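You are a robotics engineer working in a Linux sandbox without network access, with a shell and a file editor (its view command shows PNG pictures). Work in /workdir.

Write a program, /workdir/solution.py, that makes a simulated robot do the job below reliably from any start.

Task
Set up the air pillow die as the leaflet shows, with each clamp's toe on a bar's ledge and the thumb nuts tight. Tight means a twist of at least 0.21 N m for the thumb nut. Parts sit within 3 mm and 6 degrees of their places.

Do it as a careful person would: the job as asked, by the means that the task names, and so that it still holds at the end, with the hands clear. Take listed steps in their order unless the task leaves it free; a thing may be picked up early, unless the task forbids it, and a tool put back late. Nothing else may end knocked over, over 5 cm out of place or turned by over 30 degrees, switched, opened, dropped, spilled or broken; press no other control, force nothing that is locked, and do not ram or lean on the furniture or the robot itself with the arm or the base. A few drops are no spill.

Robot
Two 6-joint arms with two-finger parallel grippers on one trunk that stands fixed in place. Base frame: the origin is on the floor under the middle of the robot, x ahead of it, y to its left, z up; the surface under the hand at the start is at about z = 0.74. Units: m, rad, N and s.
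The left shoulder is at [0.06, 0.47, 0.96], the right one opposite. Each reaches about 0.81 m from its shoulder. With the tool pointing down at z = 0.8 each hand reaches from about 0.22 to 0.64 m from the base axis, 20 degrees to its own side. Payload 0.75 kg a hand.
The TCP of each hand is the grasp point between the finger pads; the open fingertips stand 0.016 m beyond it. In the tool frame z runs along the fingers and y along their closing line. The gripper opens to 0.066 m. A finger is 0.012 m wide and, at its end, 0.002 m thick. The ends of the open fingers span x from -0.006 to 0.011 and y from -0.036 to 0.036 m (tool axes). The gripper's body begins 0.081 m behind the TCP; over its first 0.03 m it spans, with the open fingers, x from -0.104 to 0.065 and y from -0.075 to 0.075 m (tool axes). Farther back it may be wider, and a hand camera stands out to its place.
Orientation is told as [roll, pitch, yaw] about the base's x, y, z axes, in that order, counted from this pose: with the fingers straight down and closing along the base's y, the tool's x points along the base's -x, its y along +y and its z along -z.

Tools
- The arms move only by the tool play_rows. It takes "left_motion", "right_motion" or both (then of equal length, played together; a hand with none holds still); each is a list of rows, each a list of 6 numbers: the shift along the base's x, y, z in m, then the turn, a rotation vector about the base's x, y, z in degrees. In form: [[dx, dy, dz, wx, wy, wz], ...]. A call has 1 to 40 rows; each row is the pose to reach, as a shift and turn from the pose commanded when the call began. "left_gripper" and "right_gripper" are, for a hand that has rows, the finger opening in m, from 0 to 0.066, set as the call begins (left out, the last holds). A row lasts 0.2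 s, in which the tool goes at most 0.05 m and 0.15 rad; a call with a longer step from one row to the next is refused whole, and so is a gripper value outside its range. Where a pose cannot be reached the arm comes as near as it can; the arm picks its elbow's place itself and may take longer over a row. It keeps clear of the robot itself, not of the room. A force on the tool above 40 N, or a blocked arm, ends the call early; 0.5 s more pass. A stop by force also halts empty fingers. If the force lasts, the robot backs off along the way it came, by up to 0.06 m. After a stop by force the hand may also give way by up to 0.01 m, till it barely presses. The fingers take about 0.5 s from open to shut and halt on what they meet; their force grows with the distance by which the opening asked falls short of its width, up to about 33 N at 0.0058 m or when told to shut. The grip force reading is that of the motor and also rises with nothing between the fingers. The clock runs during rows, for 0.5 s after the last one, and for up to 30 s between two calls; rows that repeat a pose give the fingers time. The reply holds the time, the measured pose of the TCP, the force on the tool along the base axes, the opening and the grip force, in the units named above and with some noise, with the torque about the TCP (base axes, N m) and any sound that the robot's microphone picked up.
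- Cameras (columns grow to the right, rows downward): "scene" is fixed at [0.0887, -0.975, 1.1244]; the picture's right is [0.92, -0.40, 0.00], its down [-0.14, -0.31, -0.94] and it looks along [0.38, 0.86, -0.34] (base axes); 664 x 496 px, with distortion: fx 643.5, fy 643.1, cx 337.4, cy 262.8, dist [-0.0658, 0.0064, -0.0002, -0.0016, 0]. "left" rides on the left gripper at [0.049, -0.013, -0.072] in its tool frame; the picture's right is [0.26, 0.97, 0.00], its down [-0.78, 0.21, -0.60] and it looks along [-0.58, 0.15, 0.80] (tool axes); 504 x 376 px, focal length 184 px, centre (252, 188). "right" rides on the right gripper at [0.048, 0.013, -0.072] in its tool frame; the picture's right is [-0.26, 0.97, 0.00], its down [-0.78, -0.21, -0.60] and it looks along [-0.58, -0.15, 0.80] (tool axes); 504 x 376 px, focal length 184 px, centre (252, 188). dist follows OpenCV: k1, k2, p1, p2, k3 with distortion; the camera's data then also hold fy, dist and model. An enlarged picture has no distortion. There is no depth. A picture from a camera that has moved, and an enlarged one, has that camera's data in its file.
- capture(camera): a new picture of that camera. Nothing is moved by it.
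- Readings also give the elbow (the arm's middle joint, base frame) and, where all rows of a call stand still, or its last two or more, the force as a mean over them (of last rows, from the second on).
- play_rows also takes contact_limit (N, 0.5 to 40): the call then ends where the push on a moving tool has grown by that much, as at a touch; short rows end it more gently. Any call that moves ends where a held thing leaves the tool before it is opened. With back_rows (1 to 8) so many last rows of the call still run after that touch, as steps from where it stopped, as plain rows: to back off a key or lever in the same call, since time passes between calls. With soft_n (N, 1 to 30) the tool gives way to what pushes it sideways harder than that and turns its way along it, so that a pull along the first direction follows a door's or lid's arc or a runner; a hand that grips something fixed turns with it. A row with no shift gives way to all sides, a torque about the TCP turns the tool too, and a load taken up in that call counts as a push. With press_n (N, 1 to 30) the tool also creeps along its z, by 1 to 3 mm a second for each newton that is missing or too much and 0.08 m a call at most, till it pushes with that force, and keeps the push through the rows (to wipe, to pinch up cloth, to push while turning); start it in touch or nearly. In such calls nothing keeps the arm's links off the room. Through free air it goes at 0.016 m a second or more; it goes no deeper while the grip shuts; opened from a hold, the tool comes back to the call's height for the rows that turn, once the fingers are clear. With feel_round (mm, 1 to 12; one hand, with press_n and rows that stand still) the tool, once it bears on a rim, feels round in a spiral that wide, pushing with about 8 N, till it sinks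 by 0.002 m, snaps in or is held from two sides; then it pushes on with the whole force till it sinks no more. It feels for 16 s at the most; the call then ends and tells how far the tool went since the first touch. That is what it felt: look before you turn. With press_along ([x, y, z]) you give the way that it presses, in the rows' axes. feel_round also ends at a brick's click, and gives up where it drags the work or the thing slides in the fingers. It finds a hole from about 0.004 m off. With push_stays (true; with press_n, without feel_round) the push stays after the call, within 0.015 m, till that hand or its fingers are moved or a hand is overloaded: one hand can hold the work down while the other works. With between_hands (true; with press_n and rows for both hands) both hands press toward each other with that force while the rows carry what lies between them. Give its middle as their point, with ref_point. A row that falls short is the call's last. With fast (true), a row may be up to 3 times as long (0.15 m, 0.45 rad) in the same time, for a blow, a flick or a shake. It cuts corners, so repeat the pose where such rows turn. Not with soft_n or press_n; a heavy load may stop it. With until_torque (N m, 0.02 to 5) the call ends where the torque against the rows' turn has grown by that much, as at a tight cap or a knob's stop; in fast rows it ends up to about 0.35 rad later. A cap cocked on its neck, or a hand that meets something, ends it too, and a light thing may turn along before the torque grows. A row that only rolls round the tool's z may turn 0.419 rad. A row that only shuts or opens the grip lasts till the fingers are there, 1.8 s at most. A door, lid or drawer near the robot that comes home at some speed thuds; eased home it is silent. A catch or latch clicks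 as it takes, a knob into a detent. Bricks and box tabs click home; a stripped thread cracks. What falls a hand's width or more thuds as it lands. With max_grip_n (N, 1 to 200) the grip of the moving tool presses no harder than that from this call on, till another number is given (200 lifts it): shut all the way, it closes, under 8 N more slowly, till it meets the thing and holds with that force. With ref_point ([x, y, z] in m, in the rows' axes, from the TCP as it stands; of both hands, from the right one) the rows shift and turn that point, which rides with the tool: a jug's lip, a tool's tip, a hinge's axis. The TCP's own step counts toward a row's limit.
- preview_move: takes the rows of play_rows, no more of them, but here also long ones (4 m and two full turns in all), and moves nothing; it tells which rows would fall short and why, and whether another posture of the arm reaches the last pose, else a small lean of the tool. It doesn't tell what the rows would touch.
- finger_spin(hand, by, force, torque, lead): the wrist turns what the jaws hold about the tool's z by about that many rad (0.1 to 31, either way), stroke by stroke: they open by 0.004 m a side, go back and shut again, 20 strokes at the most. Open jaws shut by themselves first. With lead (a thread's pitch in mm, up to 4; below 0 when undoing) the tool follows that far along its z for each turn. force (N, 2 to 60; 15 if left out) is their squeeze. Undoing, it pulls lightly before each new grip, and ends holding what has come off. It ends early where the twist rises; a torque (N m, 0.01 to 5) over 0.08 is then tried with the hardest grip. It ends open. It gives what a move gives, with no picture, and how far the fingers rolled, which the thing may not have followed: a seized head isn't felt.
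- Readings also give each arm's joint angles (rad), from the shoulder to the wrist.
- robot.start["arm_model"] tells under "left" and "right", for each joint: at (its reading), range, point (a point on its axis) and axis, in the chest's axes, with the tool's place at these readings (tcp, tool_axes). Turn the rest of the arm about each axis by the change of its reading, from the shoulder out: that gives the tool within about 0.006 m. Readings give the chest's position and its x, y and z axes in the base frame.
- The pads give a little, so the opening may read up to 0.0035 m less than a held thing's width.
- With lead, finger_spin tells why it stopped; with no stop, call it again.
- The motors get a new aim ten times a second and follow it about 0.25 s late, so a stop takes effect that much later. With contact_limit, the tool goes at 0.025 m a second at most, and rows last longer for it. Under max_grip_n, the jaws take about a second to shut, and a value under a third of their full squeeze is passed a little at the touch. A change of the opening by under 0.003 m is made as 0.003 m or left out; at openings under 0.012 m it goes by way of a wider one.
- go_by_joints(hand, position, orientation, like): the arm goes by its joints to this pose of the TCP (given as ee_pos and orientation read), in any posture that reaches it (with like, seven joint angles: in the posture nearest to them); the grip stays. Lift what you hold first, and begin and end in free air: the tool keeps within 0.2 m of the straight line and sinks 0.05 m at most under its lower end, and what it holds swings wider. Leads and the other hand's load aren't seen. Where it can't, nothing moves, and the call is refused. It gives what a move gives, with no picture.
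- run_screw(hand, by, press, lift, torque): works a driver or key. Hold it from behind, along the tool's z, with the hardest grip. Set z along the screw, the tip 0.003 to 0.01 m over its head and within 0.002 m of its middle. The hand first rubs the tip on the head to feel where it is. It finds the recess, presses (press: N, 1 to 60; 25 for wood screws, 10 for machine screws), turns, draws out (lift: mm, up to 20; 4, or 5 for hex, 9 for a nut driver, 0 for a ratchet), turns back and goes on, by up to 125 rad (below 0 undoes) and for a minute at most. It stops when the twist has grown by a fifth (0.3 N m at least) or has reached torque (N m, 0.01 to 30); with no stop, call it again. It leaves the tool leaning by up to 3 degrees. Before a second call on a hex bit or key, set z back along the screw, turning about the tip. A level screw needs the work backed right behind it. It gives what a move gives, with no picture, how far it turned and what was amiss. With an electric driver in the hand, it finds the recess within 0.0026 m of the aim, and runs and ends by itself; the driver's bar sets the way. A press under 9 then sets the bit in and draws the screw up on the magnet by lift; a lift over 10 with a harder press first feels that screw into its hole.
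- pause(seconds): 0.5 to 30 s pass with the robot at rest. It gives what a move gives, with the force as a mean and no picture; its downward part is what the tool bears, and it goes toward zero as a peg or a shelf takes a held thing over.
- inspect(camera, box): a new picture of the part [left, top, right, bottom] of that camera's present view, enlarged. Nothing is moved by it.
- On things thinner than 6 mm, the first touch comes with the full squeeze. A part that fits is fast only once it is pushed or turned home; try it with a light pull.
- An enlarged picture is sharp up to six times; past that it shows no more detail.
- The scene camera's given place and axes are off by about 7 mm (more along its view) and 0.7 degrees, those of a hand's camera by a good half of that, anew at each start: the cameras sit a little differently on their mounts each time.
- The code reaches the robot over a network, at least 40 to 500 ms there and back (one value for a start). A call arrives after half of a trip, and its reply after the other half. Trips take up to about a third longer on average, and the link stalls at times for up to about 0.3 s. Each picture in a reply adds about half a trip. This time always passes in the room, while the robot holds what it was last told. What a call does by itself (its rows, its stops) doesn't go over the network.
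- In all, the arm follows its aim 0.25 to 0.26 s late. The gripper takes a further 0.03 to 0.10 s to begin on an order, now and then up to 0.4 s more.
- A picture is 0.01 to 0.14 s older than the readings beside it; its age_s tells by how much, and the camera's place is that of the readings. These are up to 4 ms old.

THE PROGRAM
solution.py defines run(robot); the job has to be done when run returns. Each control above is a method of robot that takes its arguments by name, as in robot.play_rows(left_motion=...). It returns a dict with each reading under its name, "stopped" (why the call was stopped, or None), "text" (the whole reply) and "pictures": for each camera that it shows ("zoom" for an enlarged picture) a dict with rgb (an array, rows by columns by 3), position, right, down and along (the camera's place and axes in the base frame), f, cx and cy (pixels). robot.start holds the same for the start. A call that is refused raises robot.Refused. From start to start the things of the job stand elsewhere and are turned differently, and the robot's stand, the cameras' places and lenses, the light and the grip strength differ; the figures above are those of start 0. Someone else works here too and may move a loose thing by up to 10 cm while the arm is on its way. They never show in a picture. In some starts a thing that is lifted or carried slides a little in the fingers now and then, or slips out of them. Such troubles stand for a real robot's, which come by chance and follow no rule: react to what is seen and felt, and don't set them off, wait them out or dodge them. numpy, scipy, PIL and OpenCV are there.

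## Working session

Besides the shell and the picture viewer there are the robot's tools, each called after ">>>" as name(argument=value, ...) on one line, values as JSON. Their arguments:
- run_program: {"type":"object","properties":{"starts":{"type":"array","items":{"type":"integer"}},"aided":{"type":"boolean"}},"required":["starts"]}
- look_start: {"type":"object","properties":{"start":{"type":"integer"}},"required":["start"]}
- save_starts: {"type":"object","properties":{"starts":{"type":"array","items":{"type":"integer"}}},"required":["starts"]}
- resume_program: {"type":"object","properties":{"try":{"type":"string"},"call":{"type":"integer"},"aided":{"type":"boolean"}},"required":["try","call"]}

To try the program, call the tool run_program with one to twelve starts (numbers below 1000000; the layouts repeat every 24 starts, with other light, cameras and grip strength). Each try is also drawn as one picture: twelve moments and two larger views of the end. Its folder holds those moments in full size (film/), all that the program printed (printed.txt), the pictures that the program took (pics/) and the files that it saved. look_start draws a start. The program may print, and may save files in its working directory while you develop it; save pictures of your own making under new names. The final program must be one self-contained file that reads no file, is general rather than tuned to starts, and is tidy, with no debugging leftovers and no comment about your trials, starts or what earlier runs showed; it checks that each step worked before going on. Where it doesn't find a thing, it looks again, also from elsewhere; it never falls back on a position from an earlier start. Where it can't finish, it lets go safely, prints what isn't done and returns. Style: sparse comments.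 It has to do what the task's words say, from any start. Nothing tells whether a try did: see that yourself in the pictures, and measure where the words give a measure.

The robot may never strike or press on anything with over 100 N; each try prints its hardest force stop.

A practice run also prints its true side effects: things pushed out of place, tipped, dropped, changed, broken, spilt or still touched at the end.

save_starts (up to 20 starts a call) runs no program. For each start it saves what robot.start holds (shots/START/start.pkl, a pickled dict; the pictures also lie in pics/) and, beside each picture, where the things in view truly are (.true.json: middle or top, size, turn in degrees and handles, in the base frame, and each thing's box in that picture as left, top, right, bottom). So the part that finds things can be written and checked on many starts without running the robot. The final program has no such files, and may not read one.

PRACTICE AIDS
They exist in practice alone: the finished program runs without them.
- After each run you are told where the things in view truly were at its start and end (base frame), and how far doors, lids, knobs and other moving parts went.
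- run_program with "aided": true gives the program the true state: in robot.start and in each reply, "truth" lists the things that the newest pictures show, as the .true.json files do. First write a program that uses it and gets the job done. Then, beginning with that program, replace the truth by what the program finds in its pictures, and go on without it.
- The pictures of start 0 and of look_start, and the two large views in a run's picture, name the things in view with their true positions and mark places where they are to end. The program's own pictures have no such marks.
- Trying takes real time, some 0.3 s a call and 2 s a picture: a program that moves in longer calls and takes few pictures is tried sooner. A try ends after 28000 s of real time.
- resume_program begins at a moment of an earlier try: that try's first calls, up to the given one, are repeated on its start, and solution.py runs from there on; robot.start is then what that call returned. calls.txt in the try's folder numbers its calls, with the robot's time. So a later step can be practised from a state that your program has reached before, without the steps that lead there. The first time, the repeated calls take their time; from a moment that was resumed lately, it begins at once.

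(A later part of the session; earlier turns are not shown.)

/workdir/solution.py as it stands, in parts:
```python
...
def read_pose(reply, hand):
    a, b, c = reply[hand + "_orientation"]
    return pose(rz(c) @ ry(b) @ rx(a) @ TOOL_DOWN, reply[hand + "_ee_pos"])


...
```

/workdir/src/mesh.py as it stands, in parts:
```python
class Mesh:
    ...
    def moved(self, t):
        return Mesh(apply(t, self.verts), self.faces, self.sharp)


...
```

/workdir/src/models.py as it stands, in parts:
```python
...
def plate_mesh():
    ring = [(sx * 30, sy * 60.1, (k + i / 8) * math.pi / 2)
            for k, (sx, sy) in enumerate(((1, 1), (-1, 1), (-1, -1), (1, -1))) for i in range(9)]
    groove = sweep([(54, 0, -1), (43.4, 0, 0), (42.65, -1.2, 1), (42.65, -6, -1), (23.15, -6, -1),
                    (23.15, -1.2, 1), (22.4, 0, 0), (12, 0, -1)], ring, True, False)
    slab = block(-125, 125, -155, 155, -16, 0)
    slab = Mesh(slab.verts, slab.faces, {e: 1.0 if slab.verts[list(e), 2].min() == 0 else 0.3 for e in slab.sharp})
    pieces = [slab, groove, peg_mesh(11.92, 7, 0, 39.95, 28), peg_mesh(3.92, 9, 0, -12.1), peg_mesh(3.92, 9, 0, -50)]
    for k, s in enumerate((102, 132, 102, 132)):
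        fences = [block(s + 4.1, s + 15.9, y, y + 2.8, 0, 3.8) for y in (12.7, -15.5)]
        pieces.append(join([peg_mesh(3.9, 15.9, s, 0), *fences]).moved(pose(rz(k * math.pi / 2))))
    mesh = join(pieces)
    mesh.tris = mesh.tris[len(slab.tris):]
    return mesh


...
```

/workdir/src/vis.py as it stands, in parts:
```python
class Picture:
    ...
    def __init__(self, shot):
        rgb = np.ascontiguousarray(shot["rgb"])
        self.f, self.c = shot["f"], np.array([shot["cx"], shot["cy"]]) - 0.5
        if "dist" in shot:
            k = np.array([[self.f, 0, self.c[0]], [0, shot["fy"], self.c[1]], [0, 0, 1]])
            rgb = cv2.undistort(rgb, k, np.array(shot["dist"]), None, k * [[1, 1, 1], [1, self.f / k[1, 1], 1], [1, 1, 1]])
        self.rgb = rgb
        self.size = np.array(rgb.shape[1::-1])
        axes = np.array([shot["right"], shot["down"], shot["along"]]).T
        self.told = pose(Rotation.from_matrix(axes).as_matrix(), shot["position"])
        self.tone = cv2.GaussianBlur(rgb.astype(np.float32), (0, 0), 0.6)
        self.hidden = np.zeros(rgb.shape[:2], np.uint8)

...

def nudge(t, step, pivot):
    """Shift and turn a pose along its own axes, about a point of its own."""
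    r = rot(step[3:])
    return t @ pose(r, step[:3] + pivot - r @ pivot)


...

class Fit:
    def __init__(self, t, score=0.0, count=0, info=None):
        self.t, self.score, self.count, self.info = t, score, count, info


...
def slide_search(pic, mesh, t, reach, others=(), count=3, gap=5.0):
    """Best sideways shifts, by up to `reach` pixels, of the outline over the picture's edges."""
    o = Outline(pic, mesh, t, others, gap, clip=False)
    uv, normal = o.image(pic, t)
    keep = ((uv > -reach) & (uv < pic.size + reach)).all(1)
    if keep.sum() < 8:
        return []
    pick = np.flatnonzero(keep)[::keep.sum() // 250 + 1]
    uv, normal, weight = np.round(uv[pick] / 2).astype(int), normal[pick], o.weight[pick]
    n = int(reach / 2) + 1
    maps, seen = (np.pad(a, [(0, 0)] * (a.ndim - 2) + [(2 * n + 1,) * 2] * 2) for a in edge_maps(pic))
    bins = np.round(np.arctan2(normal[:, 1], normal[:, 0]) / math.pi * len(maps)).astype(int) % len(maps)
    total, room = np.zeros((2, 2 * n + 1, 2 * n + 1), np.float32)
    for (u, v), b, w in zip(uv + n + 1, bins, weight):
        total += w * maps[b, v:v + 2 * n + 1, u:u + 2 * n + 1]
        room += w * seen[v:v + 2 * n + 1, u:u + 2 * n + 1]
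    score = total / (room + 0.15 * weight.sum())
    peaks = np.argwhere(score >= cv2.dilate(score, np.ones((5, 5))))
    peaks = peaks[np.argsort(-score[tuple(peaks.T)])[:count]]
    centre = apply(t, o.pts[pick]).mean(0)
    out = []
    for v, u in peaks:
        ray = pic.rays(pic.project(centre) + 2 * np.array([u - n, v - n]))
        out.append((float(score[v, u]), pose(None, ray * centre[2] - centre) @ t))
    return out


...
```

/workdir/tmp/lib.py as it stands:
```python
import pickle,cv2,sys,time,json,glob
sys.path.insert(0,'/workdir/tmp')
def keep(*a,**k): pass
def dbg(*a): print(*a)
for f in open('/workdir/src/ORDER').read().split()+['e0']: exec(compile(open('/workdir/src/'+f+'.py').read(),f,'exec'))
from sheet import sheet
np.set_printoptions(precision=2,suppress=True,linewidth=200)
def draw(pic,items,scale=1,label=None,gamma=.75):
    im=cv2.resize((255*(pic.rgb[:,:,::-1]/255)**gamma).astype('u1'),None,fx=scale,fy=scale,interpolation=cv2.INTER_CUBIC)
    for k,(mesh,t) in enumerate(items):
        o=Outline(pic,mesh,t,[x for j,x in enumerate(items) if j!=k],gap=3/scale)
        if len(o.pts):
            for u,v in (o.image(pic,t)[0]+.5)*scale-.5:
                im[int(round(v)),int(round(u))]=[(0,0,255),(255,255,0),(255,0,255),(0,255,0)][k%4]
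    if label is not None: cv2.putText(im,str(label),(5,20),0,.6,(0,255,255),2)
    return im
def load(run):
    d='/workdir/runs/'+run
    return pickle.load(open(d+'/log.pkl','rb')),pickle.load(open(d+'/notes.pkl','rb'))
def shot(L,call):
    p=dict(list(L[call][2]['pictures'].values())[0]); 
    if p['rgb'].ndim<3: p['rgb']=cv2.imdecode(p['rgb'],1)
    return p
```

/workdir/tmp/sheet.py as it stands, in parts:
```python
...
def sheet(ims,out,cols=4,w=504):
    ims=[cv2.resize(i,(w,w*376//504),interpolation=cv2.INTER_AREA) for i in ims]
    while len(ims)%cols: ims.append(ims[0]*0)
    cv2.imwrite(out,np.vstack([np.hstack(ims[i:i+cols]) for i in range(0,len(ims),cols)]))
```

View /workdir/start0/pics/000_scene.png

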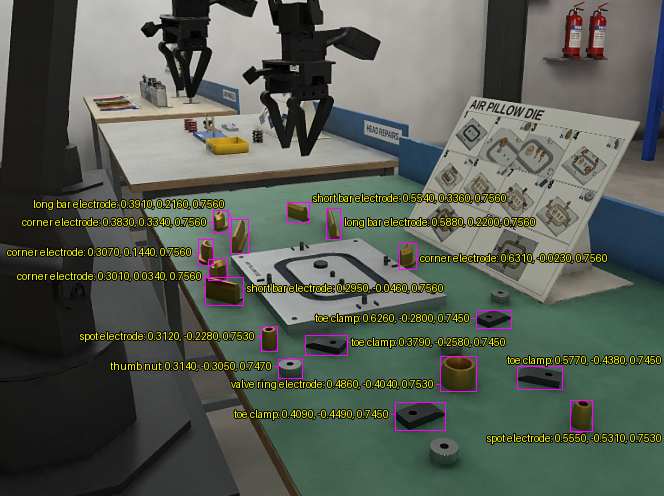

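```bash
cd /workdir; cat src/e3.py src/e4.py; cat tmp/ba.py; cat tmp/sheet.py; ls runs/012_start1 runs/012_start1/pics | head -30; cat runs/012_start1/calls.txt | head; ls shots/0 shots/0/pics; cat shots/0/pics/000_scene.true.json | head -60
```

```text
def run(robot):
    rng = np.random.default_rng(1)
    arms = [Arm(robot, h) for h in ('left', 'right')]
    C = find_plate(robot); dbg('plate', C * 1000); keep('plate', C=C)
    park = {a: a.chain.ik(tool([.33, .42 if a.hand == 'left' else -.42, 1.0], 0)) for a in arms}
    for a in arms: a.sync(park[a])
    for a in arms:
        s = 1 if a.hand == 'left' else -1
        a.swing(a.chain.ik(tool([.4, .3 * s, .9], 0)))
        for g in (.066, .04, .016):
            a.send([a.aim] * 3, grip=g); a.picture(); keep('finger', hand=a.hand, o=a.opening); a.picture([168, 100, 336, 226]); keep('finger', hand=a.hand, o=a.opening)
        a.send([a.aim] * 3, grip=.05)
        n = 0
        while n < 30:
            p = C + [rng.uniform(-.17, .1), rng.uniform(-.12, .25) * s, rng.uniform(.07, .2)]
            az = math.atan2(p[1] - a.chain.shoulder[1], p[0] - .06)
            tilt = rng.choice([0, 0, rng.uniform(0, .75)])
            T = tool(p, az + rng.uniform(-3, 3), tilt, az + rng.uniform(-1, 1))
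            q = a.chain.ik(T)
            if a.chain.stretch(T) > .598 or abs(q[5]) > 2.95: continue
            c = apply(inv(T @ a.eye), C)
            if c[2] < .05 or abs(c[0] / c[2]) > .7 or not -.7 < c[1] / c[2] < .1: continue
            if apply(T, [[-.104, 0, -.095], [0, .075, -.08], [0, -.075, -.08], [.065, 0, -.075]])[:, 0].max() > C[0] + .18: continue
            a.swing(q); a.picture(); keep('view', hand=a.hand, read=a.read, q=a.q, o=a.opening, aim=a.aim)
            n += 1
            if n % 2 == 0:
                for k in range(3):
                    goal = pose(rot(rng.normal(0, .01, 3)) @ a.read[:3, :3], a.read[:3, 3] + rng.normal(0, (.003, .008, .003)[k], 3))
                    if a.chain.stretch(goal) > .602: continue
                    g = a.chain.ik(goal)
                    a.follow([a.q + (g - a.q) * f for f in (.33, .67, 1)])
                a.picture(); keep('view', hand=a.hand, read=a.read, q=a.q, o=a.opening, aim=a.aim)
        a.swing(park[a])


def run(robot):
    a = Arm(robot, 'right')
    a.sync(a.chain.ik(tool([.45, -.2, .86], 0.5)))
    def rec(tag): keep(tag, q=a.q, aim=a.aim, raw=a.reply['right_joint angles'], t=a.reply['time_s'], f=a.reply['right_force'], read=a.read)
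    w = np.array([1., 0, 0, 0, 0, 0])
    a.note(robot.pause(seconds=25)); rec('s')
    for step, n in ((.1, 6), (.2, 3), (.2, 10), (.4, 2), (.4, 10), (.8, 1), (.8, 5), (1.6, 1), (1.6, 4)):
        for i in range(9):
            a.send([a.aim + w * step * (k + 1) / 1000 for k in range(n)]); rec('%.1fx%d' % (step, n))
    p = a.robot.capture(camera='right')['pictures']['right']
    print({k: v for k, v in p.items() if k != 'rgb'}); print(a.reply['text'])
def bundle(fn,p,keys,pics,ts,reaches,psig=3.,extra=(),spread=[.02]*3+[.1]*3,verbose=True,others=None,fnp=False):
    p=dict(p); ts=list(ts)
    for r in reaches:
        p0=dict(p)
        m=fn(p); dv=[]
        for k in keys:
            q=dict(p); q[k]+=.01; dv.append((fn(q).verts-m.verts)/.01)
        dv=np.array(dv)
        sets=[]
        for i,(pic,t) in enumerate(zip(pics,ts)):
            o=Outline(pic,m,t,others[i] if others else (),gap=4)
            uv,n=o.image(pic,t)
            z=np.median(apply(t,o.pts)[:,2])
            rr=max(2,r*1e-3*pic.f/z)
            e=m.edges[o.edge]
            sets.append((o,uv,n,*edge_peaks(pic,uv,n,rr),rr,dv[:,e[:,0]]*(1-o.frac)+dv[:,e[:,1]]*o.frac))
        x=np.zeros(len(keys))
        for s in (.5,.5,.4,.4,.3,.3,.25,.25):
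            H=np.eye(len(keys))/psig**2; g=x/psig**2; blocks=[]; sc=[]
            for pic,t,(o,uv,n,off,pw,rr,d) in zip(pics,ts,sets):
                sg=max(.7,s*rr)
                pts=o.pts+np.tensordot(x,d,1); cam=apply(t,pts)
                res,w,like=assign(((pic.project(cam)-uv)*n).sum(1),off,pw,sg)
                z=cam[:,2:]; gg=np.c_[n,-(n*cam[:,:2]).sum(1,keepdims=True)/z]*pic.f/z@t[:3,:3]
                J=np.c_[gg,np.cross(pts-m.centre,gg)]; S=(d*gg).sum(2).T
                w=w*o.weight/(2.5*sg**2)
                A=J.T@(J*w[:,None])+np.diag(1/np.array(spread)**2); B=J.T@(S*w[:,None]); b=J.T@(w*res)
                Ai=np.linalg.inv(A)
                H=H+S.T@(S*w[:,None])-B.T@Ai@B; g=g+S.T@(w*res)-B.T@Ai@b
                blocks.append((Ai,B,b)); sc.append((like*o.weight).sum()/o.weight.sum())
            dx=-np.linalg.solve(H,g); x+=dx
            ts=[nudge(t,-Ai@(b+B@dx),m.centre) for t,(Ai,B,b) in zip(ts,blocks)]
        for k,v in zip(keys,x): p[k]+=v
        if verbose: print(r,'%.3f'%np.mean(sc),' '.join('%s=%.2f'%(k,p[k]) for k in keys))
    print('sd',' '.join('%s=%.2f'%(k,v) for k,v in zip(keys,np.sqrt(np.diag(np.linalg.inv(H))))))
    return p,ts,sc
import sys,pickle,cv2,numpy as np
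def sheet(ims,out,cols=4,w=504):
    ims=[cv2.resize(i,(w,w*376//504),interpolation=cv2.INTER_AREA) for i in ims]
    while len(ims)%cols: ims.append(ims[0]*0)
    cv2.imwrite(out,np.vstack([np.hstack(ims[i:i+cols]) for i in range(0,len(ims),cols)]))
runs/012_start1:
calls.txt
film
film.png
log.pkl
notes.pkl
pics
printed.txt
solution.py

runs/012_start1/pics:
000_left.json
000_left.png
000_right.json
000_right.png
000_scene.json
000_scene.png
006_left.json
006_left.png
007_zoom.json
007_zoom.png
009_left.json
009_left.png
010_zoom.json
010_zoom.png
013_left.json
013_left.png
014_zoom.json
014_zoom.png
018_left.json
1 1.6 s go_by_joints
2 3.7 s go_by_joints
3 8.3 s play_rows
4 9.8 s play_rows
5 10.1 s capture
6 10.5 s inspect
7 12.3 s play_rows
8 12.6 s capture
9 13.1 s inspect
10 14.9 s play_rows
shots/0:
pics
start.pkl

shots/0/pics:
000_left.json
000_left.png
000_left.true.json
000_right.json
000_right.png
000_right.true.json
000_scene.json
000_scene.png
000_scene.true.json
{"time_s": 0.0, "things": [{"name": "corner electrode", "centre": [0.307, 0.144, 0.756], "size": [0.042, 0.042, 0.032], "yaw": 130.0, "tilt": 0, "foot_top_z": [0.74, 0.772], "box": [198, 239, 213, 265]}, {"name": "corner electrode", "centre": [0.301, 0.034, 0.756], "size": [0.042, 0.042, 0.032], "yaw": 100.0, "tilt": 0, "foot_top_z": [0.74, 0.772], "box": [208, 259, 227, 280]}, {"name": "corner electrode", "centre": [0.631, -0.023, 0.756], "size": [0.042, 0.042, 0.032], "yaw": -91.0, "tilt": 0, "foot_top_z": [0.74, 0.772], "box": [399, 243, 416, 269]}, {"name": "corner electrode", "centre": [0.383, 0.334, 0.756], "size": [0.042, 0.042, 0.032], "yaw": -70.0, "tilt": 0, "foot_top_z": [0.74, 0.772], "box": [213, 210, 228, 232]}, {"name": "long bar electrode", "centre": [0.391, 0.216, 0.756], "size": [0.118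, 0.018, 0.032], "yaw": -111.0, "tilt": 0, "foot_top_z": [0.74, 0.772], "box": [231, 219, 248, 253]}, {"name": "toe clamp", "centre": [0.626, -0.28, 0.745], "size": [0.024, 0.048, 0.01], "yaw": 104.0, "tilt": 0, "foot_top_z": [0.74, 0.75], "box": [476, 310, 511, 328]}, {"name": "short bar electrode", "centre": [0.554, 0.336, 0.756], "size": [0.058, 0.018, 0.032], "yaw": -72.0, "tilt": 0, "foot_top_z": [0.74, 0.772], "box": [287, 202, 309, 222]}, {"name": "toe clamp", "centre": [0.577, -0.438, 0.745], "size": [0.024, 0.048, 0.01], "yaw": -138.0, "tilt": 0, "foot_top_z": [0.74, 0.75], "box": [517, 366, 562, 389]}, {"name": "long bar electrode", "centre": [0.588, 0.22, 0.756], "size": [0.118, 0.018, 0.032], "yaw": -108.0, "tilt": 0, "foot_top_z": [0.74, 0.772], "box": [326, 208, 340, 239]}, {"name": "toe clamp", "centre": [0.409, -0.449, 0.745], "size": [0.024, 0.048, 0.01], "yaw": 99.0, "tilt": 0, "foot_top_z": [0.74, 0.75], "box": [395, 402, 445, 430]}, {"name": "short bar electrode", "centre": [0.295, -0.046, 0.756], "size": [0.058, 0.018, 0.032], "yaw": -53.0, "tilt": 0, "foot_top_z": [0.74, 0.772], "box": [205, 277, 243, 305]}, {"name": "toe clamp", "centre": [0.379, -0.258, 0.745], "size": [0.024, 0.048, 0.01], "yaw": -139.0, "tilt": 0, "foot_top_z": [0.74, 0.75], "box": [305, 335, 347, 355]}, {"name": "valve ring electrode", "centre": [0.486, -0.404, 0.753], "size": [0.04, 0.04, 0.026], "yaw": 170.0, "tilt": 0, "foot_top_z": [0.74, 0.766], "box": [440, 356, 476, 391]}, {"name": "spot electrode", "centre": [0.312, -0.228, 0.753], "size": [0.02, 0.02, 0.026], "yaw": 162.0, "tilt": 0, "foot_top_z": [0.74, 0.766], "box": [261, 326, 277, 351]}, {"name": "spot electrode", "centre": [0.555, -0.531, 0.753], "size": [0.02, 0.02, 0.026], "yaw": -26.0, "tilt": 0, "foot_top_z":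 [0.74, 0.766], "box": [570, 400, 592, 431]}, {"name": "thumb nut", "centre": [0.314, -0.305, 0.747], "size": [0.028, 0.028, 0.014], "yaw": 72.0, "tilt": 0, "foot_top_z": [0.74, 0.754], "box": [278, 359, 302, 378]}]}
```

```bash
cd /workdir; cat > tmp/t.py <<'E'
exec(open('/workdir/tmp/lib.py').read())
ims=[]
for s in (0,3,5,9,14,20):
    for c in ('left','right'):
        ims.append(cv2.imread(f'shots/{s}/pics/000_{c}.png'))
sheet(ims,'tmp/a.png',cols=4)
ims=[]
for r in ('012_start1','012_start17','012_start2','012_start9'):
    L,N=load(r)
    v=[n for n in N if n['tag']=='view']
    for n in (v[3],v[50],v[70]):
        ims.append(shot(L,n['call'])['rgb'][:,:,::-1])
sheet(ims,'tmp/b.png',cols=3)
E
python tmp/t.py
```

```text
(no output)
```

View /workdir/tmp/a.png

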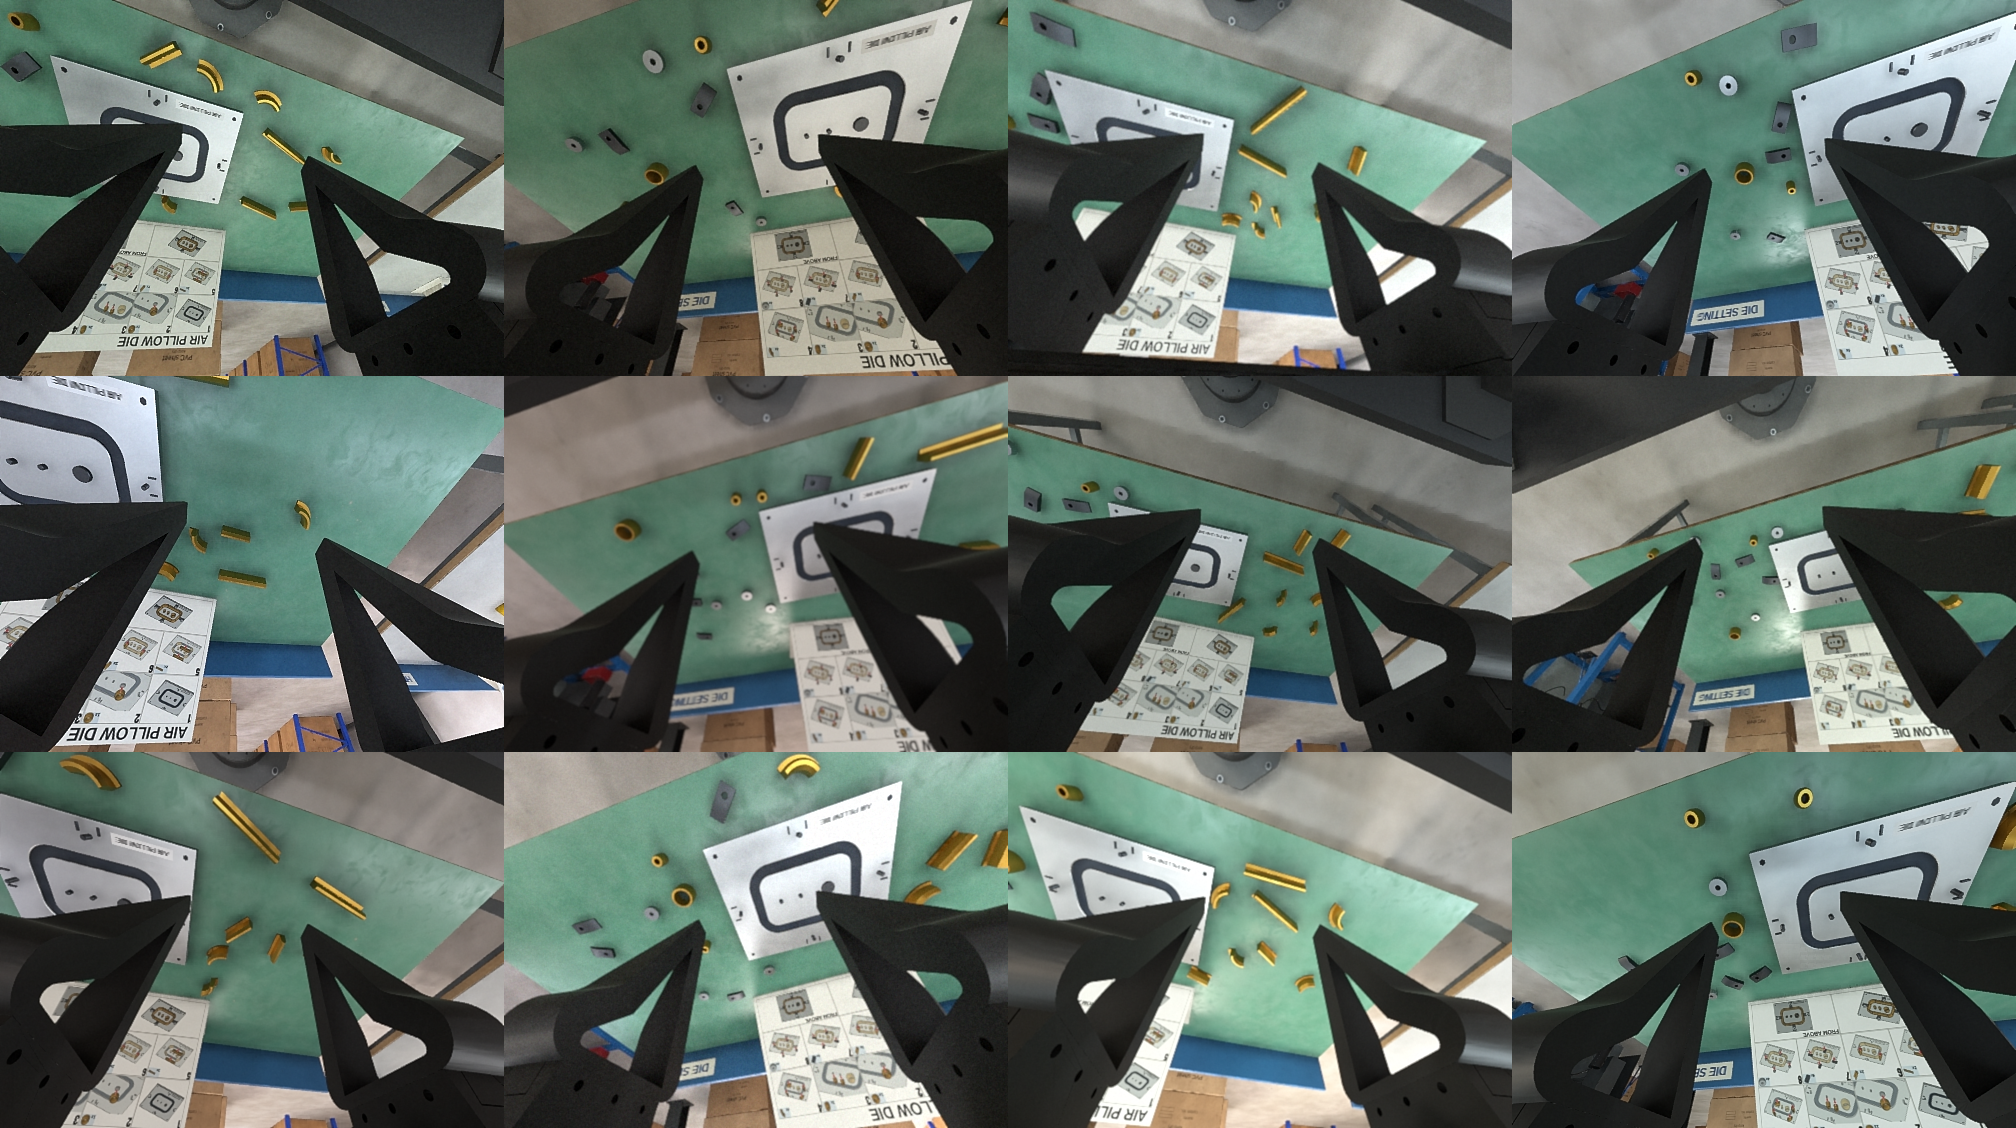

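View /workdir/tmp/b.png

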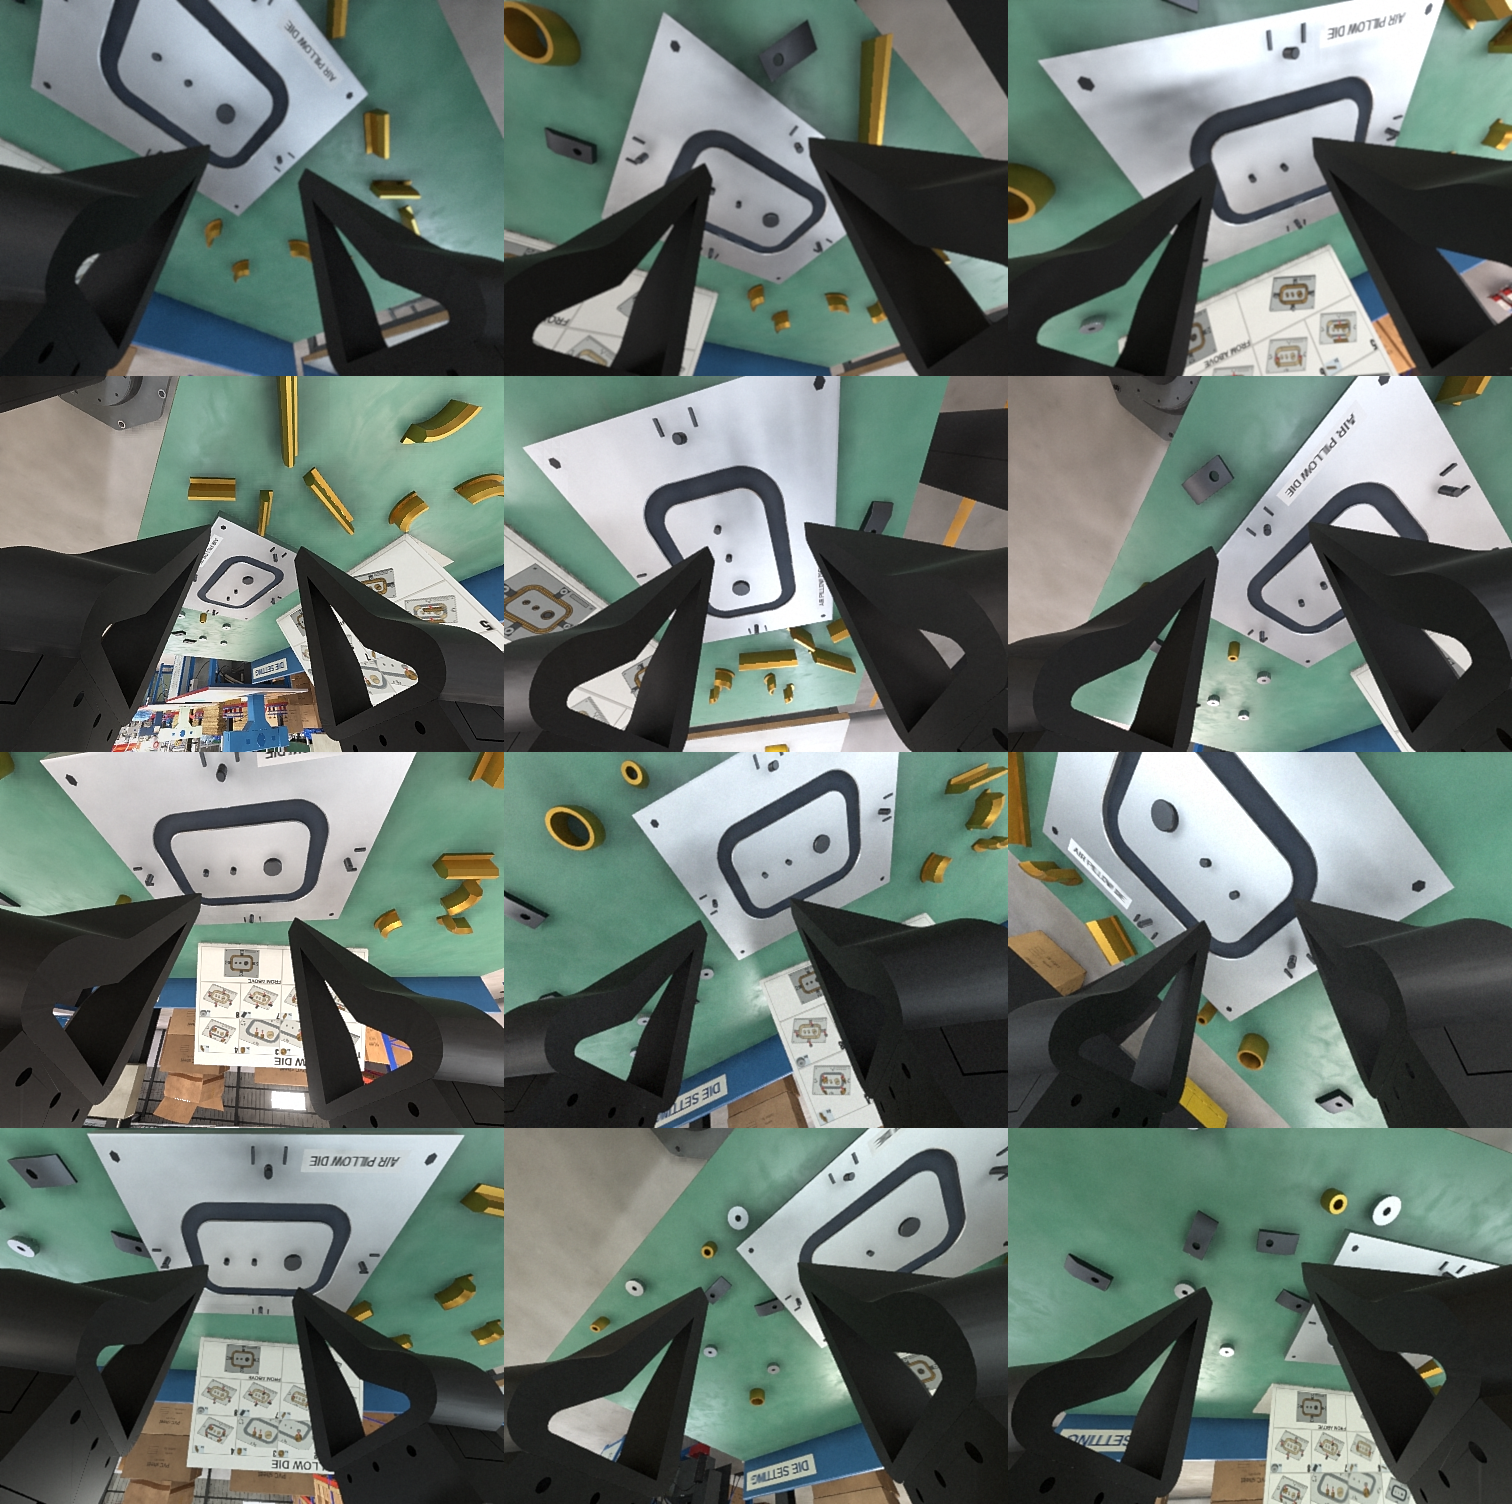

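```bash
cd /workdir; mkdir -p old; cp -r src old/src1; grep -l torques tmp/*.py; grep -h -A14 "def torques" tmp/*.py | head -30
cat > src/kin.py <<'E'
"""Sets up the air pillow die. Lengths are in metres; the world frame is the middle of the plate's top."""
import itertools
import math

import cv2
import numpy as np
from scipy.spatial.transform import Rotation

PI = math.pi
DOWN = np.diag([-1.0, 1.0, -1.0, 1.0])


def norm(v):
    return np.linalg.norm(v, axis=-1)


def shift(x=0.0, y=0.0, z=0.0):
    t = np.tile(np.eye(4), np.broadcast(x, y, z).shape + (1, 1))
    t[..., 0, 3], t[..., 1, 3], t[..., 2, 3] = x, y, z
    return t


def swivel(i, j, a):
    t = np.tile(np.eye(4), np.shape(a) + (1, 1))
    t[..., i, i] = t[..., j, j] = np.cos(a)
    t[..., j, i], t[..., i, j] = np.sin(a), -np.sin(a)
    return t


def rx(a):
    return swivel(1, 2, a)


def ry(a):
    return swivel(2, 0, a)


def rz(a):
    return swivel(0, 1, a)


def pose(axes, place):
    t = shift(*place)
    t[:3, :3] = Rotation.from_matrix(axes).as_matrix()
    return t


def inv(t):
    return np.linalg.inv(t)


def apply(t, pts):
    pts = np.asarray(pts, float)
    if t.ndim == 2:
        return pts @ t[:3, :3].T + t[:3, 3]
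    return pts @ t[..., :3, :3].swapaxes(-1, -2) + (t[..., None, :3, 3] if pts.ndim > 1 else t[..., :3, 3])


def spin(v):
    t = np.eye(4)
    t[:3, :3] = Rotation.from_rotvec(v).as_matrix()
    return t


def rotvec(t):
    return Rotation.from_matrix(t[..., :3, :3].reshape(-1, 3, 3)).as_rotvec().reshape(t.shape[:-2] + (3,))


def nudge(t, step, pivot=np.zeros(3)):
    """Shift and turn a pose along its own axes, about a point of its own."""
    return t @ shift(*(step[:3] + pivot)) @ spin(step[3:]) @ shift(*-pivot)


def apart(t, ref, pivot=np.zeros(3)):
    d = inv(ref) @ t
    return np.concatenate([(d[..., :3, :3] @ pivot[..., None])[..., 0] + d[..., :3, 3] - pivot, rotvec(d)], -1)


def heading(t):
    return np.arctan2(t[..., 1, 0], t[..., 0, 0])


def wrap(a):
    return (a + PI) % (2 * PI) - PI


class Chain:
    """Closed-form kinematics of one arm, with the joints of both arms counted the same way round."""

    def __init__(self, model, chest):
        pts = np.array(model["point"])
        side = np.sign(model["axis"][0][2])
        self.sign = np.array([side, 1, 1, side, 1, side])
        self.shoulder = pts[1] + chest
        self.upper, self.fore, self.hand = norm(pts[3] - pts[1]), norm(pts[5] - pts[3]), norm(model["tcp"] - pts[5])
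        arm = pts[3] - pts[1]
        self.bend = math.atan2(norm(arm[:2]), arm[2]) - model["at"][1]
        self.limits = np.sort(np.delete(np.array(model["range"]), 2, 0) * self.sign[:, None]).T

    def links(self, q):
        q = np.moveaxis(q, -1, 0)
        waist = shift(*self.shoulder) @ rz(q[0])
        elbow = waist @ ry(q[1] + self.bend) @ shift(z=self.upper) @ ry(q[2] - self.bend)
        wrist = elbow @ shift(z=self.fore) @ rz(q[3])
        return waist, elbow, wrist, wrist @ ry(q[4]) @ rz(q[5]) @ shift(z=self.hand)

    def fk(self, q):
        return self.links(q)[3]

    def ik(self, t):
        x, y, z = np.moveaxis(t[..., :3, 3] - self.hand * t[..., :3, 2] - self.shoulder, -1, 0)
        c = (x * x + y * y + z * z - self.upper ** 2 - self.fore ** 2) / (2 * self.upper * self.fore)
        e = np.arccos(np.clip(c, -1, 1))
        a = np.arctan2(np.hypot(x, y), z) - np.arctan2(self.fore * np.sin(e), self.upper + self.fore * np.cos(e))
        m = ry(-a - e) @ rz(-np.arctan2(y, x)) @ t
        return np.stack([np.arctan2(y, x), a - self.bend, e + self.bend, np.arctan2(m[..., 1, 2], m[..., 0, 2]),
                         np.arccos(np.clip(m[..., 2, 2], -1, 1)), np.arctan2(m[..., 2, 1], -m[..., 2, 0])], -1)

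    def torques(self, q, load=0.0):
        """What gravity puts on each joint, from rough masses of the links."""
        waist, elbow, wrist, tool = (t[..., :3, :] for t in self.links(q))
        hand = tool[..., 2] * (0.07 + load * self.hand)
        fore = hand + (1.3 + load) * (wrist[..., 3] - elbow[..., 3])
        upper = fore + (2.2 + load) * (elbow[..., 3] - waist[..., 3])
        pairs = ((waist[..., 2], upper), (waist[..., 1], upper), (elbow[..., 1], fore), (wrist[..., 2], hand),
                 (wrist[..., 1], hand), (tool[..., 2], hand))
        return np.stack([9.8 * (a[..., 1] * m[..., 0] - a[..., 0] * m[..., 1]) for a, m in pairs], -1)


def read_pose(reply, hand):
    a, b, c = reply[hand + "_orientation"]
    return shift(*reply[hand + "_ee_pos"]) @ rz(c) @ ry(b) @ rx(a) @ DOWN
E
python - <<'E'
import re
s=open('/workdir/src/models.py').read()
s=s.replace("moved(pose(rz(k * math.pi / 2)))","moved(rz(k * PI / 2))").replace("math.pi","PI")
open('/workdir/src/models.py','w').write(s)
s=open('/workdir/src/mesh.py').read().replace("math.pi","PI")
open('/workdir/src/mesh.py','w').write(s)
s=open('/workdir/src/vis.py').read().replace("math.pi","PI")
a=s.index("def nudge("); b=s.index("class Fit:")
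s=s[:a]+s[b:]
s=s.replace('''        axes = np.array([shot["right"], shot["down"], shot["along"]]).T
        self.told = pose(Rotation.from_matrix(axes).as_matrix(), shot["position"])''','''        self.told = pose(np.array([shot["right"], shot["down"], shot["along"]]).T, shot["position"])''')
s=s.replace("pose(None, ray * centre[2] - centre) @ t","shift(*(ray * centre[2] - centre)) @ t")
open('/workdir/src/vis.py','w').write(s)
E
echo "kin mesh models vis" > src/ORDER
sed -i "s/+\['e0'\]//" tmp/lib.py
cat > tmp/t.py <<'E'
exec(open('/workdir/tmp/lib.py').read())
import scipy; print(scipy.__version__)
rows=[]
for r in ('012_start1','012_start17','012_start2','012_start9'):
    L,N=load(r); st=L[0][2]
    ch={h:Chain(st['arm_model'][h],np.array(st['chest position'])) for h in('left','right')}
    for n in N:
        if n['tag']=='follow':
            c=ch[n['hand']]; s=c.sign
            q=n['q']*s; rows.append((q-n['edge']*s,n['way']*s,c.torques(q),(n['goal']-n['turn'])*n['way'],np.full(6,int(r[9:])*2+(n['hand']=='left'))))
print(ch['left'].limits,ch['right'].limits,ch['left'].bend,ch['left'].upper,ch['left'].fore)
e,w,t,d,id=map(np.array,zip(*rows))
for j in range(6):
    m=d[:,j]>.004
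    A=np.c_[np.ones(m.sum()),t[m,j],w[m,j],w[m,j]*abs(t[m,j])]
    x=np.linalg.lstsq(A,e[m,j]*1000,rcond=None)[0]; res=e[m,j]*1000-A@x
    print(j,m.sum(),x,'sd %.2f'%res.std(),'tau',t[m,j].min().round(2),t[m,j].max().round(2))
    print('   ',[ (np.round(res[(id[m,j]==k)&(w[m,j]>0)].mean(),1).item(),np.round(res[(id[m,j]==k)&(w[m,j]<0)].mean(),1).item()) for k in np.unique(id)])
print(L[-1][2]['text'])
E
python tmp/t.py
```

```text
tmp/t2.py
tmp/t3.py
1.16.1
[[-3.05 -1.82  0.03 -3.05 -1.83 -3.05]
 [ 3.05  1.22  3.11  3.05  2.2   3.05]] [[-3.05 -1.82  0.03 -3.05 -1.83 -3.05]
 [ 3.05  1.22  3.11  3.05  2.2   3.05]] 0.19582677113536825 0.3058433912969185 0.29998631635459644
0 590 [ 0.1   0.   -2.53  0.  ] sd 1.56 tau 0.0 0.0
    [(0.0, -0.6), (0.2, 1.7), (-1.2, -1.0), (-0.2, 0.2), (1.2, 0.1), (1.0, -0.6), (0.0, 0.5), (-1.1, -0.4)]
1 671 [ 2.22  2.24 -4.65 -1.28] sd 2.87 tau 2.83 10.5
    [(0.0, -0.3), (-0.3, 0.5), (-0.2, 0.6), (-0.4, -0.6), (-0.1, 0.1), (1.6, 0.2), (-0.2, -1.1), (-0.3, 0.7)]
2 686 [  0.03   2.07 -22.01   4.19] sd 5.10 tau 2.66 4.22
    [(1.5, 0.6), (-2.6, 0.4), (-1.8, 1.4), (-0.9, 2.4), (0.8, -0.7), (0.6, -4.6), (1.9, 0.5), (0.5, 0.3)]
3 594 [-0.18 10.95 -2.65 -2.49] sd 3.84 tau -0.37 0.4
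    [(-0.6, -0.2), (0.2, 0.9), (0.9, -1.9), (-0.7, 1.4), (-0.2, 0.0), (0.9, -0.0), (-0.2, -0.9), (-0.1, 0.9)]
4 687 [ 0.16  5.25 -0.42 -0.08] sd 4.68 tau -0.12 0.46
    [(-3.1, 1.7), (0.4, 1.7), (-0.7, -0.2), (0.8, 0.7), (3.6, -3.6), (1.5, -0.5), (-2.2, 0.5), (0.5, 0.3)]
5 683 [ 0.02  0.   -2.55 -0.  ] sd 4.48 tau -0.0 0.0
    [(0.7, -0.5), (-2.3, 3.6), (-1.0, -0.4), (0.6, -0.6), (-1.1, 0.6), (2.1, -2.3), (2.3, -0.5), (-0.7, 0.5)]
time_s: 738.6
left_ee_pos: [0.3303, 0.4192, 1.0029]
left_orientation: [-0.004, -0.014, 0.002]
left_force: [0.0, -0.4, 0.4]
left_wrist_torque: [-0.03, 0.01, -0.03]
left_opening: 0.0502
left_finger_force: 0.0
left_joint angles: [0.185, -0.265, 0.0, 2.046, 0.0, 1.347, 0.187]
left_elbow: [0.0388, 0.4738, 1.2649]
right_ee_pos: [0.3289, -0.4205, 1.003]
right_orientation: [0.0, -0.012, 0.002]
right_force: [-1.7, -0.3, -1.7]
right_wrist_torque: [-0.08, -0.18, 0.0]
right_opening: 0.0502
right_finger_force: 0.1
right_joint angles: [0.183, -0.269, 0.0, 2.049, -0.002, 1.351, 0.182]
right_elbow: [0.0379, -0.4741, 1.2649]
right joints allow a turn about the tool's z of: [2.793, -3.142]
chest position: [-0.0, -0.0002, 0.9602]
chest axes: [[1.0, 0.0, 0.0], [0.0, 1.0, 0.0], [0.0, 0.0, 1.0]]
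```

```bash
cd /workdir; cat > tmp/t.py <<'E'
exec(open('/workdir/tmp/lib.py').read())
rows=[]
for r in ('012_start1','012_start17','012_start2','012_start9'):
    L,N=load(r); st=L[0][2]
    ch={h:Chain(st['arm_model'][h],np.array(st['chest position'])) for h in('left','right')}
    for n in N:
        if n['tag']=='follow':
            c=ch[n['hand']]; s=c.sign
            q=n['q']*s; rows.append((q-n['aim']*s,(n['edge']-n['aim'])*s,n['way']*s,c.torques(q),(n['goal']-n['turn'])*n['way'],n['n'],int(r[9:])*2+(n['hand']=='left'),apart(c.fk(q),c.fk(n['goal']*s))))
e,ed,w,t,d,nn,id,ce=map(np.array,zip(*rows))
for small in (1,0):
  R=[]
  m0=(nn==3)==small
  for j in range(6):
    m=(d[:,j]>.004)&m0
    A=np.c_[np.ones(len(e)),t[:,j],w[:,j],ed[:,j]*1000]
    x=np.linalg.lstsq(A[m],e[m,j]*1000,rcond=None)[0]; res=e[:,j]*1000-A@x; R.append(res[m0])
    print(j,m.sum(),x,'sd %.2f'%res[m].std(), 'mad %.2f'%(1.48*np.median(abs(res[m]))))
  print(np.corrcoef(R)); print('cart',ce[m0].std(0)*1000)
for k in np.unique(id): print(k,(ce[(nn==3)&(id==k)].std(0)*1000))
for r in ('012_start1','012_start17','012_start2','012_start9'): print(open(f'runs/{r}/printed.txt').read()[-300:])
E
python tmp/t.py; ls runs/011_start9 runs/010_start9;  cat runs/010_start9/solution.py | tail -90 | head -36
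```

```text
0 226 [ 0.17 -0.   -1.54  0.54] sd 1.59 mad 1.61
1 306 [ 1.87  2.27 -9.47  0.57] sd 3.12 mad 2.86
2 319 [-7.51  4.16 -2.63  0.45] sd 4.63 mad 3.76
3 272 [-0.27 13.16 -1.47  0.48] sd 4.15 mad 2.49
4 320 [0.09 5.43 0.34 0.24] sd 3.99 mad 3.68
5 314 [ 0.04 -0.   -1.11  0.38] sd 4.56 mad 3.24
[[ 1.   -0.05 -0.09 -0.28  0.07  0.28]
 [-0.05  1.   -0.45  0.01  0.22 -0.01]
 [-0.09 -0.45  1.    0.03 -0.72 -0.02]
 [-0.28  0.01  0.03  1.    0.01 -0.81]
 [ 0.07  0.22 -0.72  0.01  1.    0.04]
 [ 0.28 -0.01 -0.02 -0.81  0.04  1.  ]]
cart [1.12 0.92 1.96 3.2  3.69 3.12]
0 364 [ 0.03  0.   -1.27  0.53] sd 1.47 mad 1.44
1 365 [ -3.51   2.83 -14.02   0.89] sd 3.30 mad 2.82
2 367 [ 0.63  1.79 -3.01  0.46] sd 5.14 mad 4.07
3 322 [-0.12 11.33 -1.41  0.66] sd 3.32 mad 2.66
4 367 [ 0.7   2.19 -0.27  0.32] sd 4.24 mad 4.05
5 369 [ 0.22  0.   -0.94  0.38] sd 3.85 mad 3.41
[[ 1.   -0.02 -0.03 -0.34  0.06  0.4 ]
 [-0.02  1.   -0.53 -0.07  0.37  0.05]
 [-0.03 -0.53  1.   -0.02 -0.76 -0.04]
 [-0.34 -0.07 -0.02  1.    0.   -0.73]
 [ 0.06  0.37 -0.76  0.    1.    0.01]
 [ 0.4   0.05 -0.04 -0.73  0.01  1.  ]]
cart [1.21 1.14 2.05 4.07 5.1  3.16]
2 [0.95 0.87 1.75 2.61 3.36 2.9 ]
3 [0.95 0.99 1.36 3.22 2.63 3.77]
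4 [1.3  0.68 1.69 2.81 5.02 2.96]
5 [1.07 0.89 1.87 3.15 4.08 2.85]
18 [1.38 0.86 2.09 3.17 3.99 3.25]
19 [1.05 1.2  2.52 3.56 3.15 2.83]
34 [0.9  0.79 1.79 2.93 2.58 3.44]
35 [1.14 0.88 2.34 3.35 3.59 2.66]
[0] plate [428.76 100.82 756.  ]
calls 304 real 455 cpu 4

[0] plate [573.15 -27.5  756.  ]
calls 290 real 379 cpu 3

[0] plate [505.46   2.69 756.  ]
calls 298 real 387 cpu 4

[0] plate [549.04   0.61 756.  ]
calls 292 real 393 cpu 4

runs/010_start9:
calls.txt
film
film.png
log.pkl
notes.pkl
pics
printed.txt
solution.py

runs/011_start9:
calls.txt
film
film.png
log.pkl
notes.pkl
pics
printed.txt
solution.py
    return pose(rot(np.array([math.sin(az), -math.cos(az), 0]) * tilt) @ rz(yaw) @ TOOL_DOWN, p)


def find_plate(robot):
    pic = Picture(robot.start['pictures']['scene'])
    best = None
    for x in (.42, .5, .58):
        for y in (-.1, 0, .1):
            for s, t in slide_search(pic, MESH['plate'], inv(pic.told) @ pose(None, (x, y, .756)), 50, count=1):
                f = fit_edges([pic], MESH['plate'], t, [.05] * 3 + [.03] * 3)
                if best is None or f.score > best.score: best = f
    p = (pic.told @ best.t)[:3, 3]; e = pic.told[:3, 3]
    return e + (p - e) * (.756 - e[2]) / (p - e)[2]




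def run(robot):
    a = Arm(robot, 'right')
    a.sync(a.chain.ik(tool([.45, -.2, .86], 0.5)))
    def rec(tag): keep(tag, q=a.q, aim=a.aim, raw=a.reply['right_joint angles'], t=a.reply['time_s'], f=a.reply['right_force'], read=a.read)
    base = a.aim.copy()
    w = np.array([.5, 1, 1, .6, .6, .6])
    a.send([base - .03 * w] * 2); a.send([base - .015 * w, base]); rec('s')
    for i in range(12): a.note(robot.pause(seconds=.5)); rec('pause')
    for i in range(14): a.send([a.aim]); rec('zero')
    for i in range(8): a.send([a.aim] * 6); rec('zero6')
    for i in range(14): a.send([a.aim + 1e-4 * (-1) ** i]); rec('tiny')
    for i in range(10): a.send([a.aim + 1e-4 * (-1) ** i], contact_limit=20); rec('tinycl')
    for n, hold in ((2, 0), (2, 4), (10, 0)):
        for i in range(8):
            a.send([base - .03 * w] * 2)
            a.send([base - .03 * w * (1 - (k + 1) / n) for k in range(n)] + [base] * hold); rec('up%d_%d' % (n, hold))
    a.note(robot.pause(seconds=.5)); rec('pause')
```

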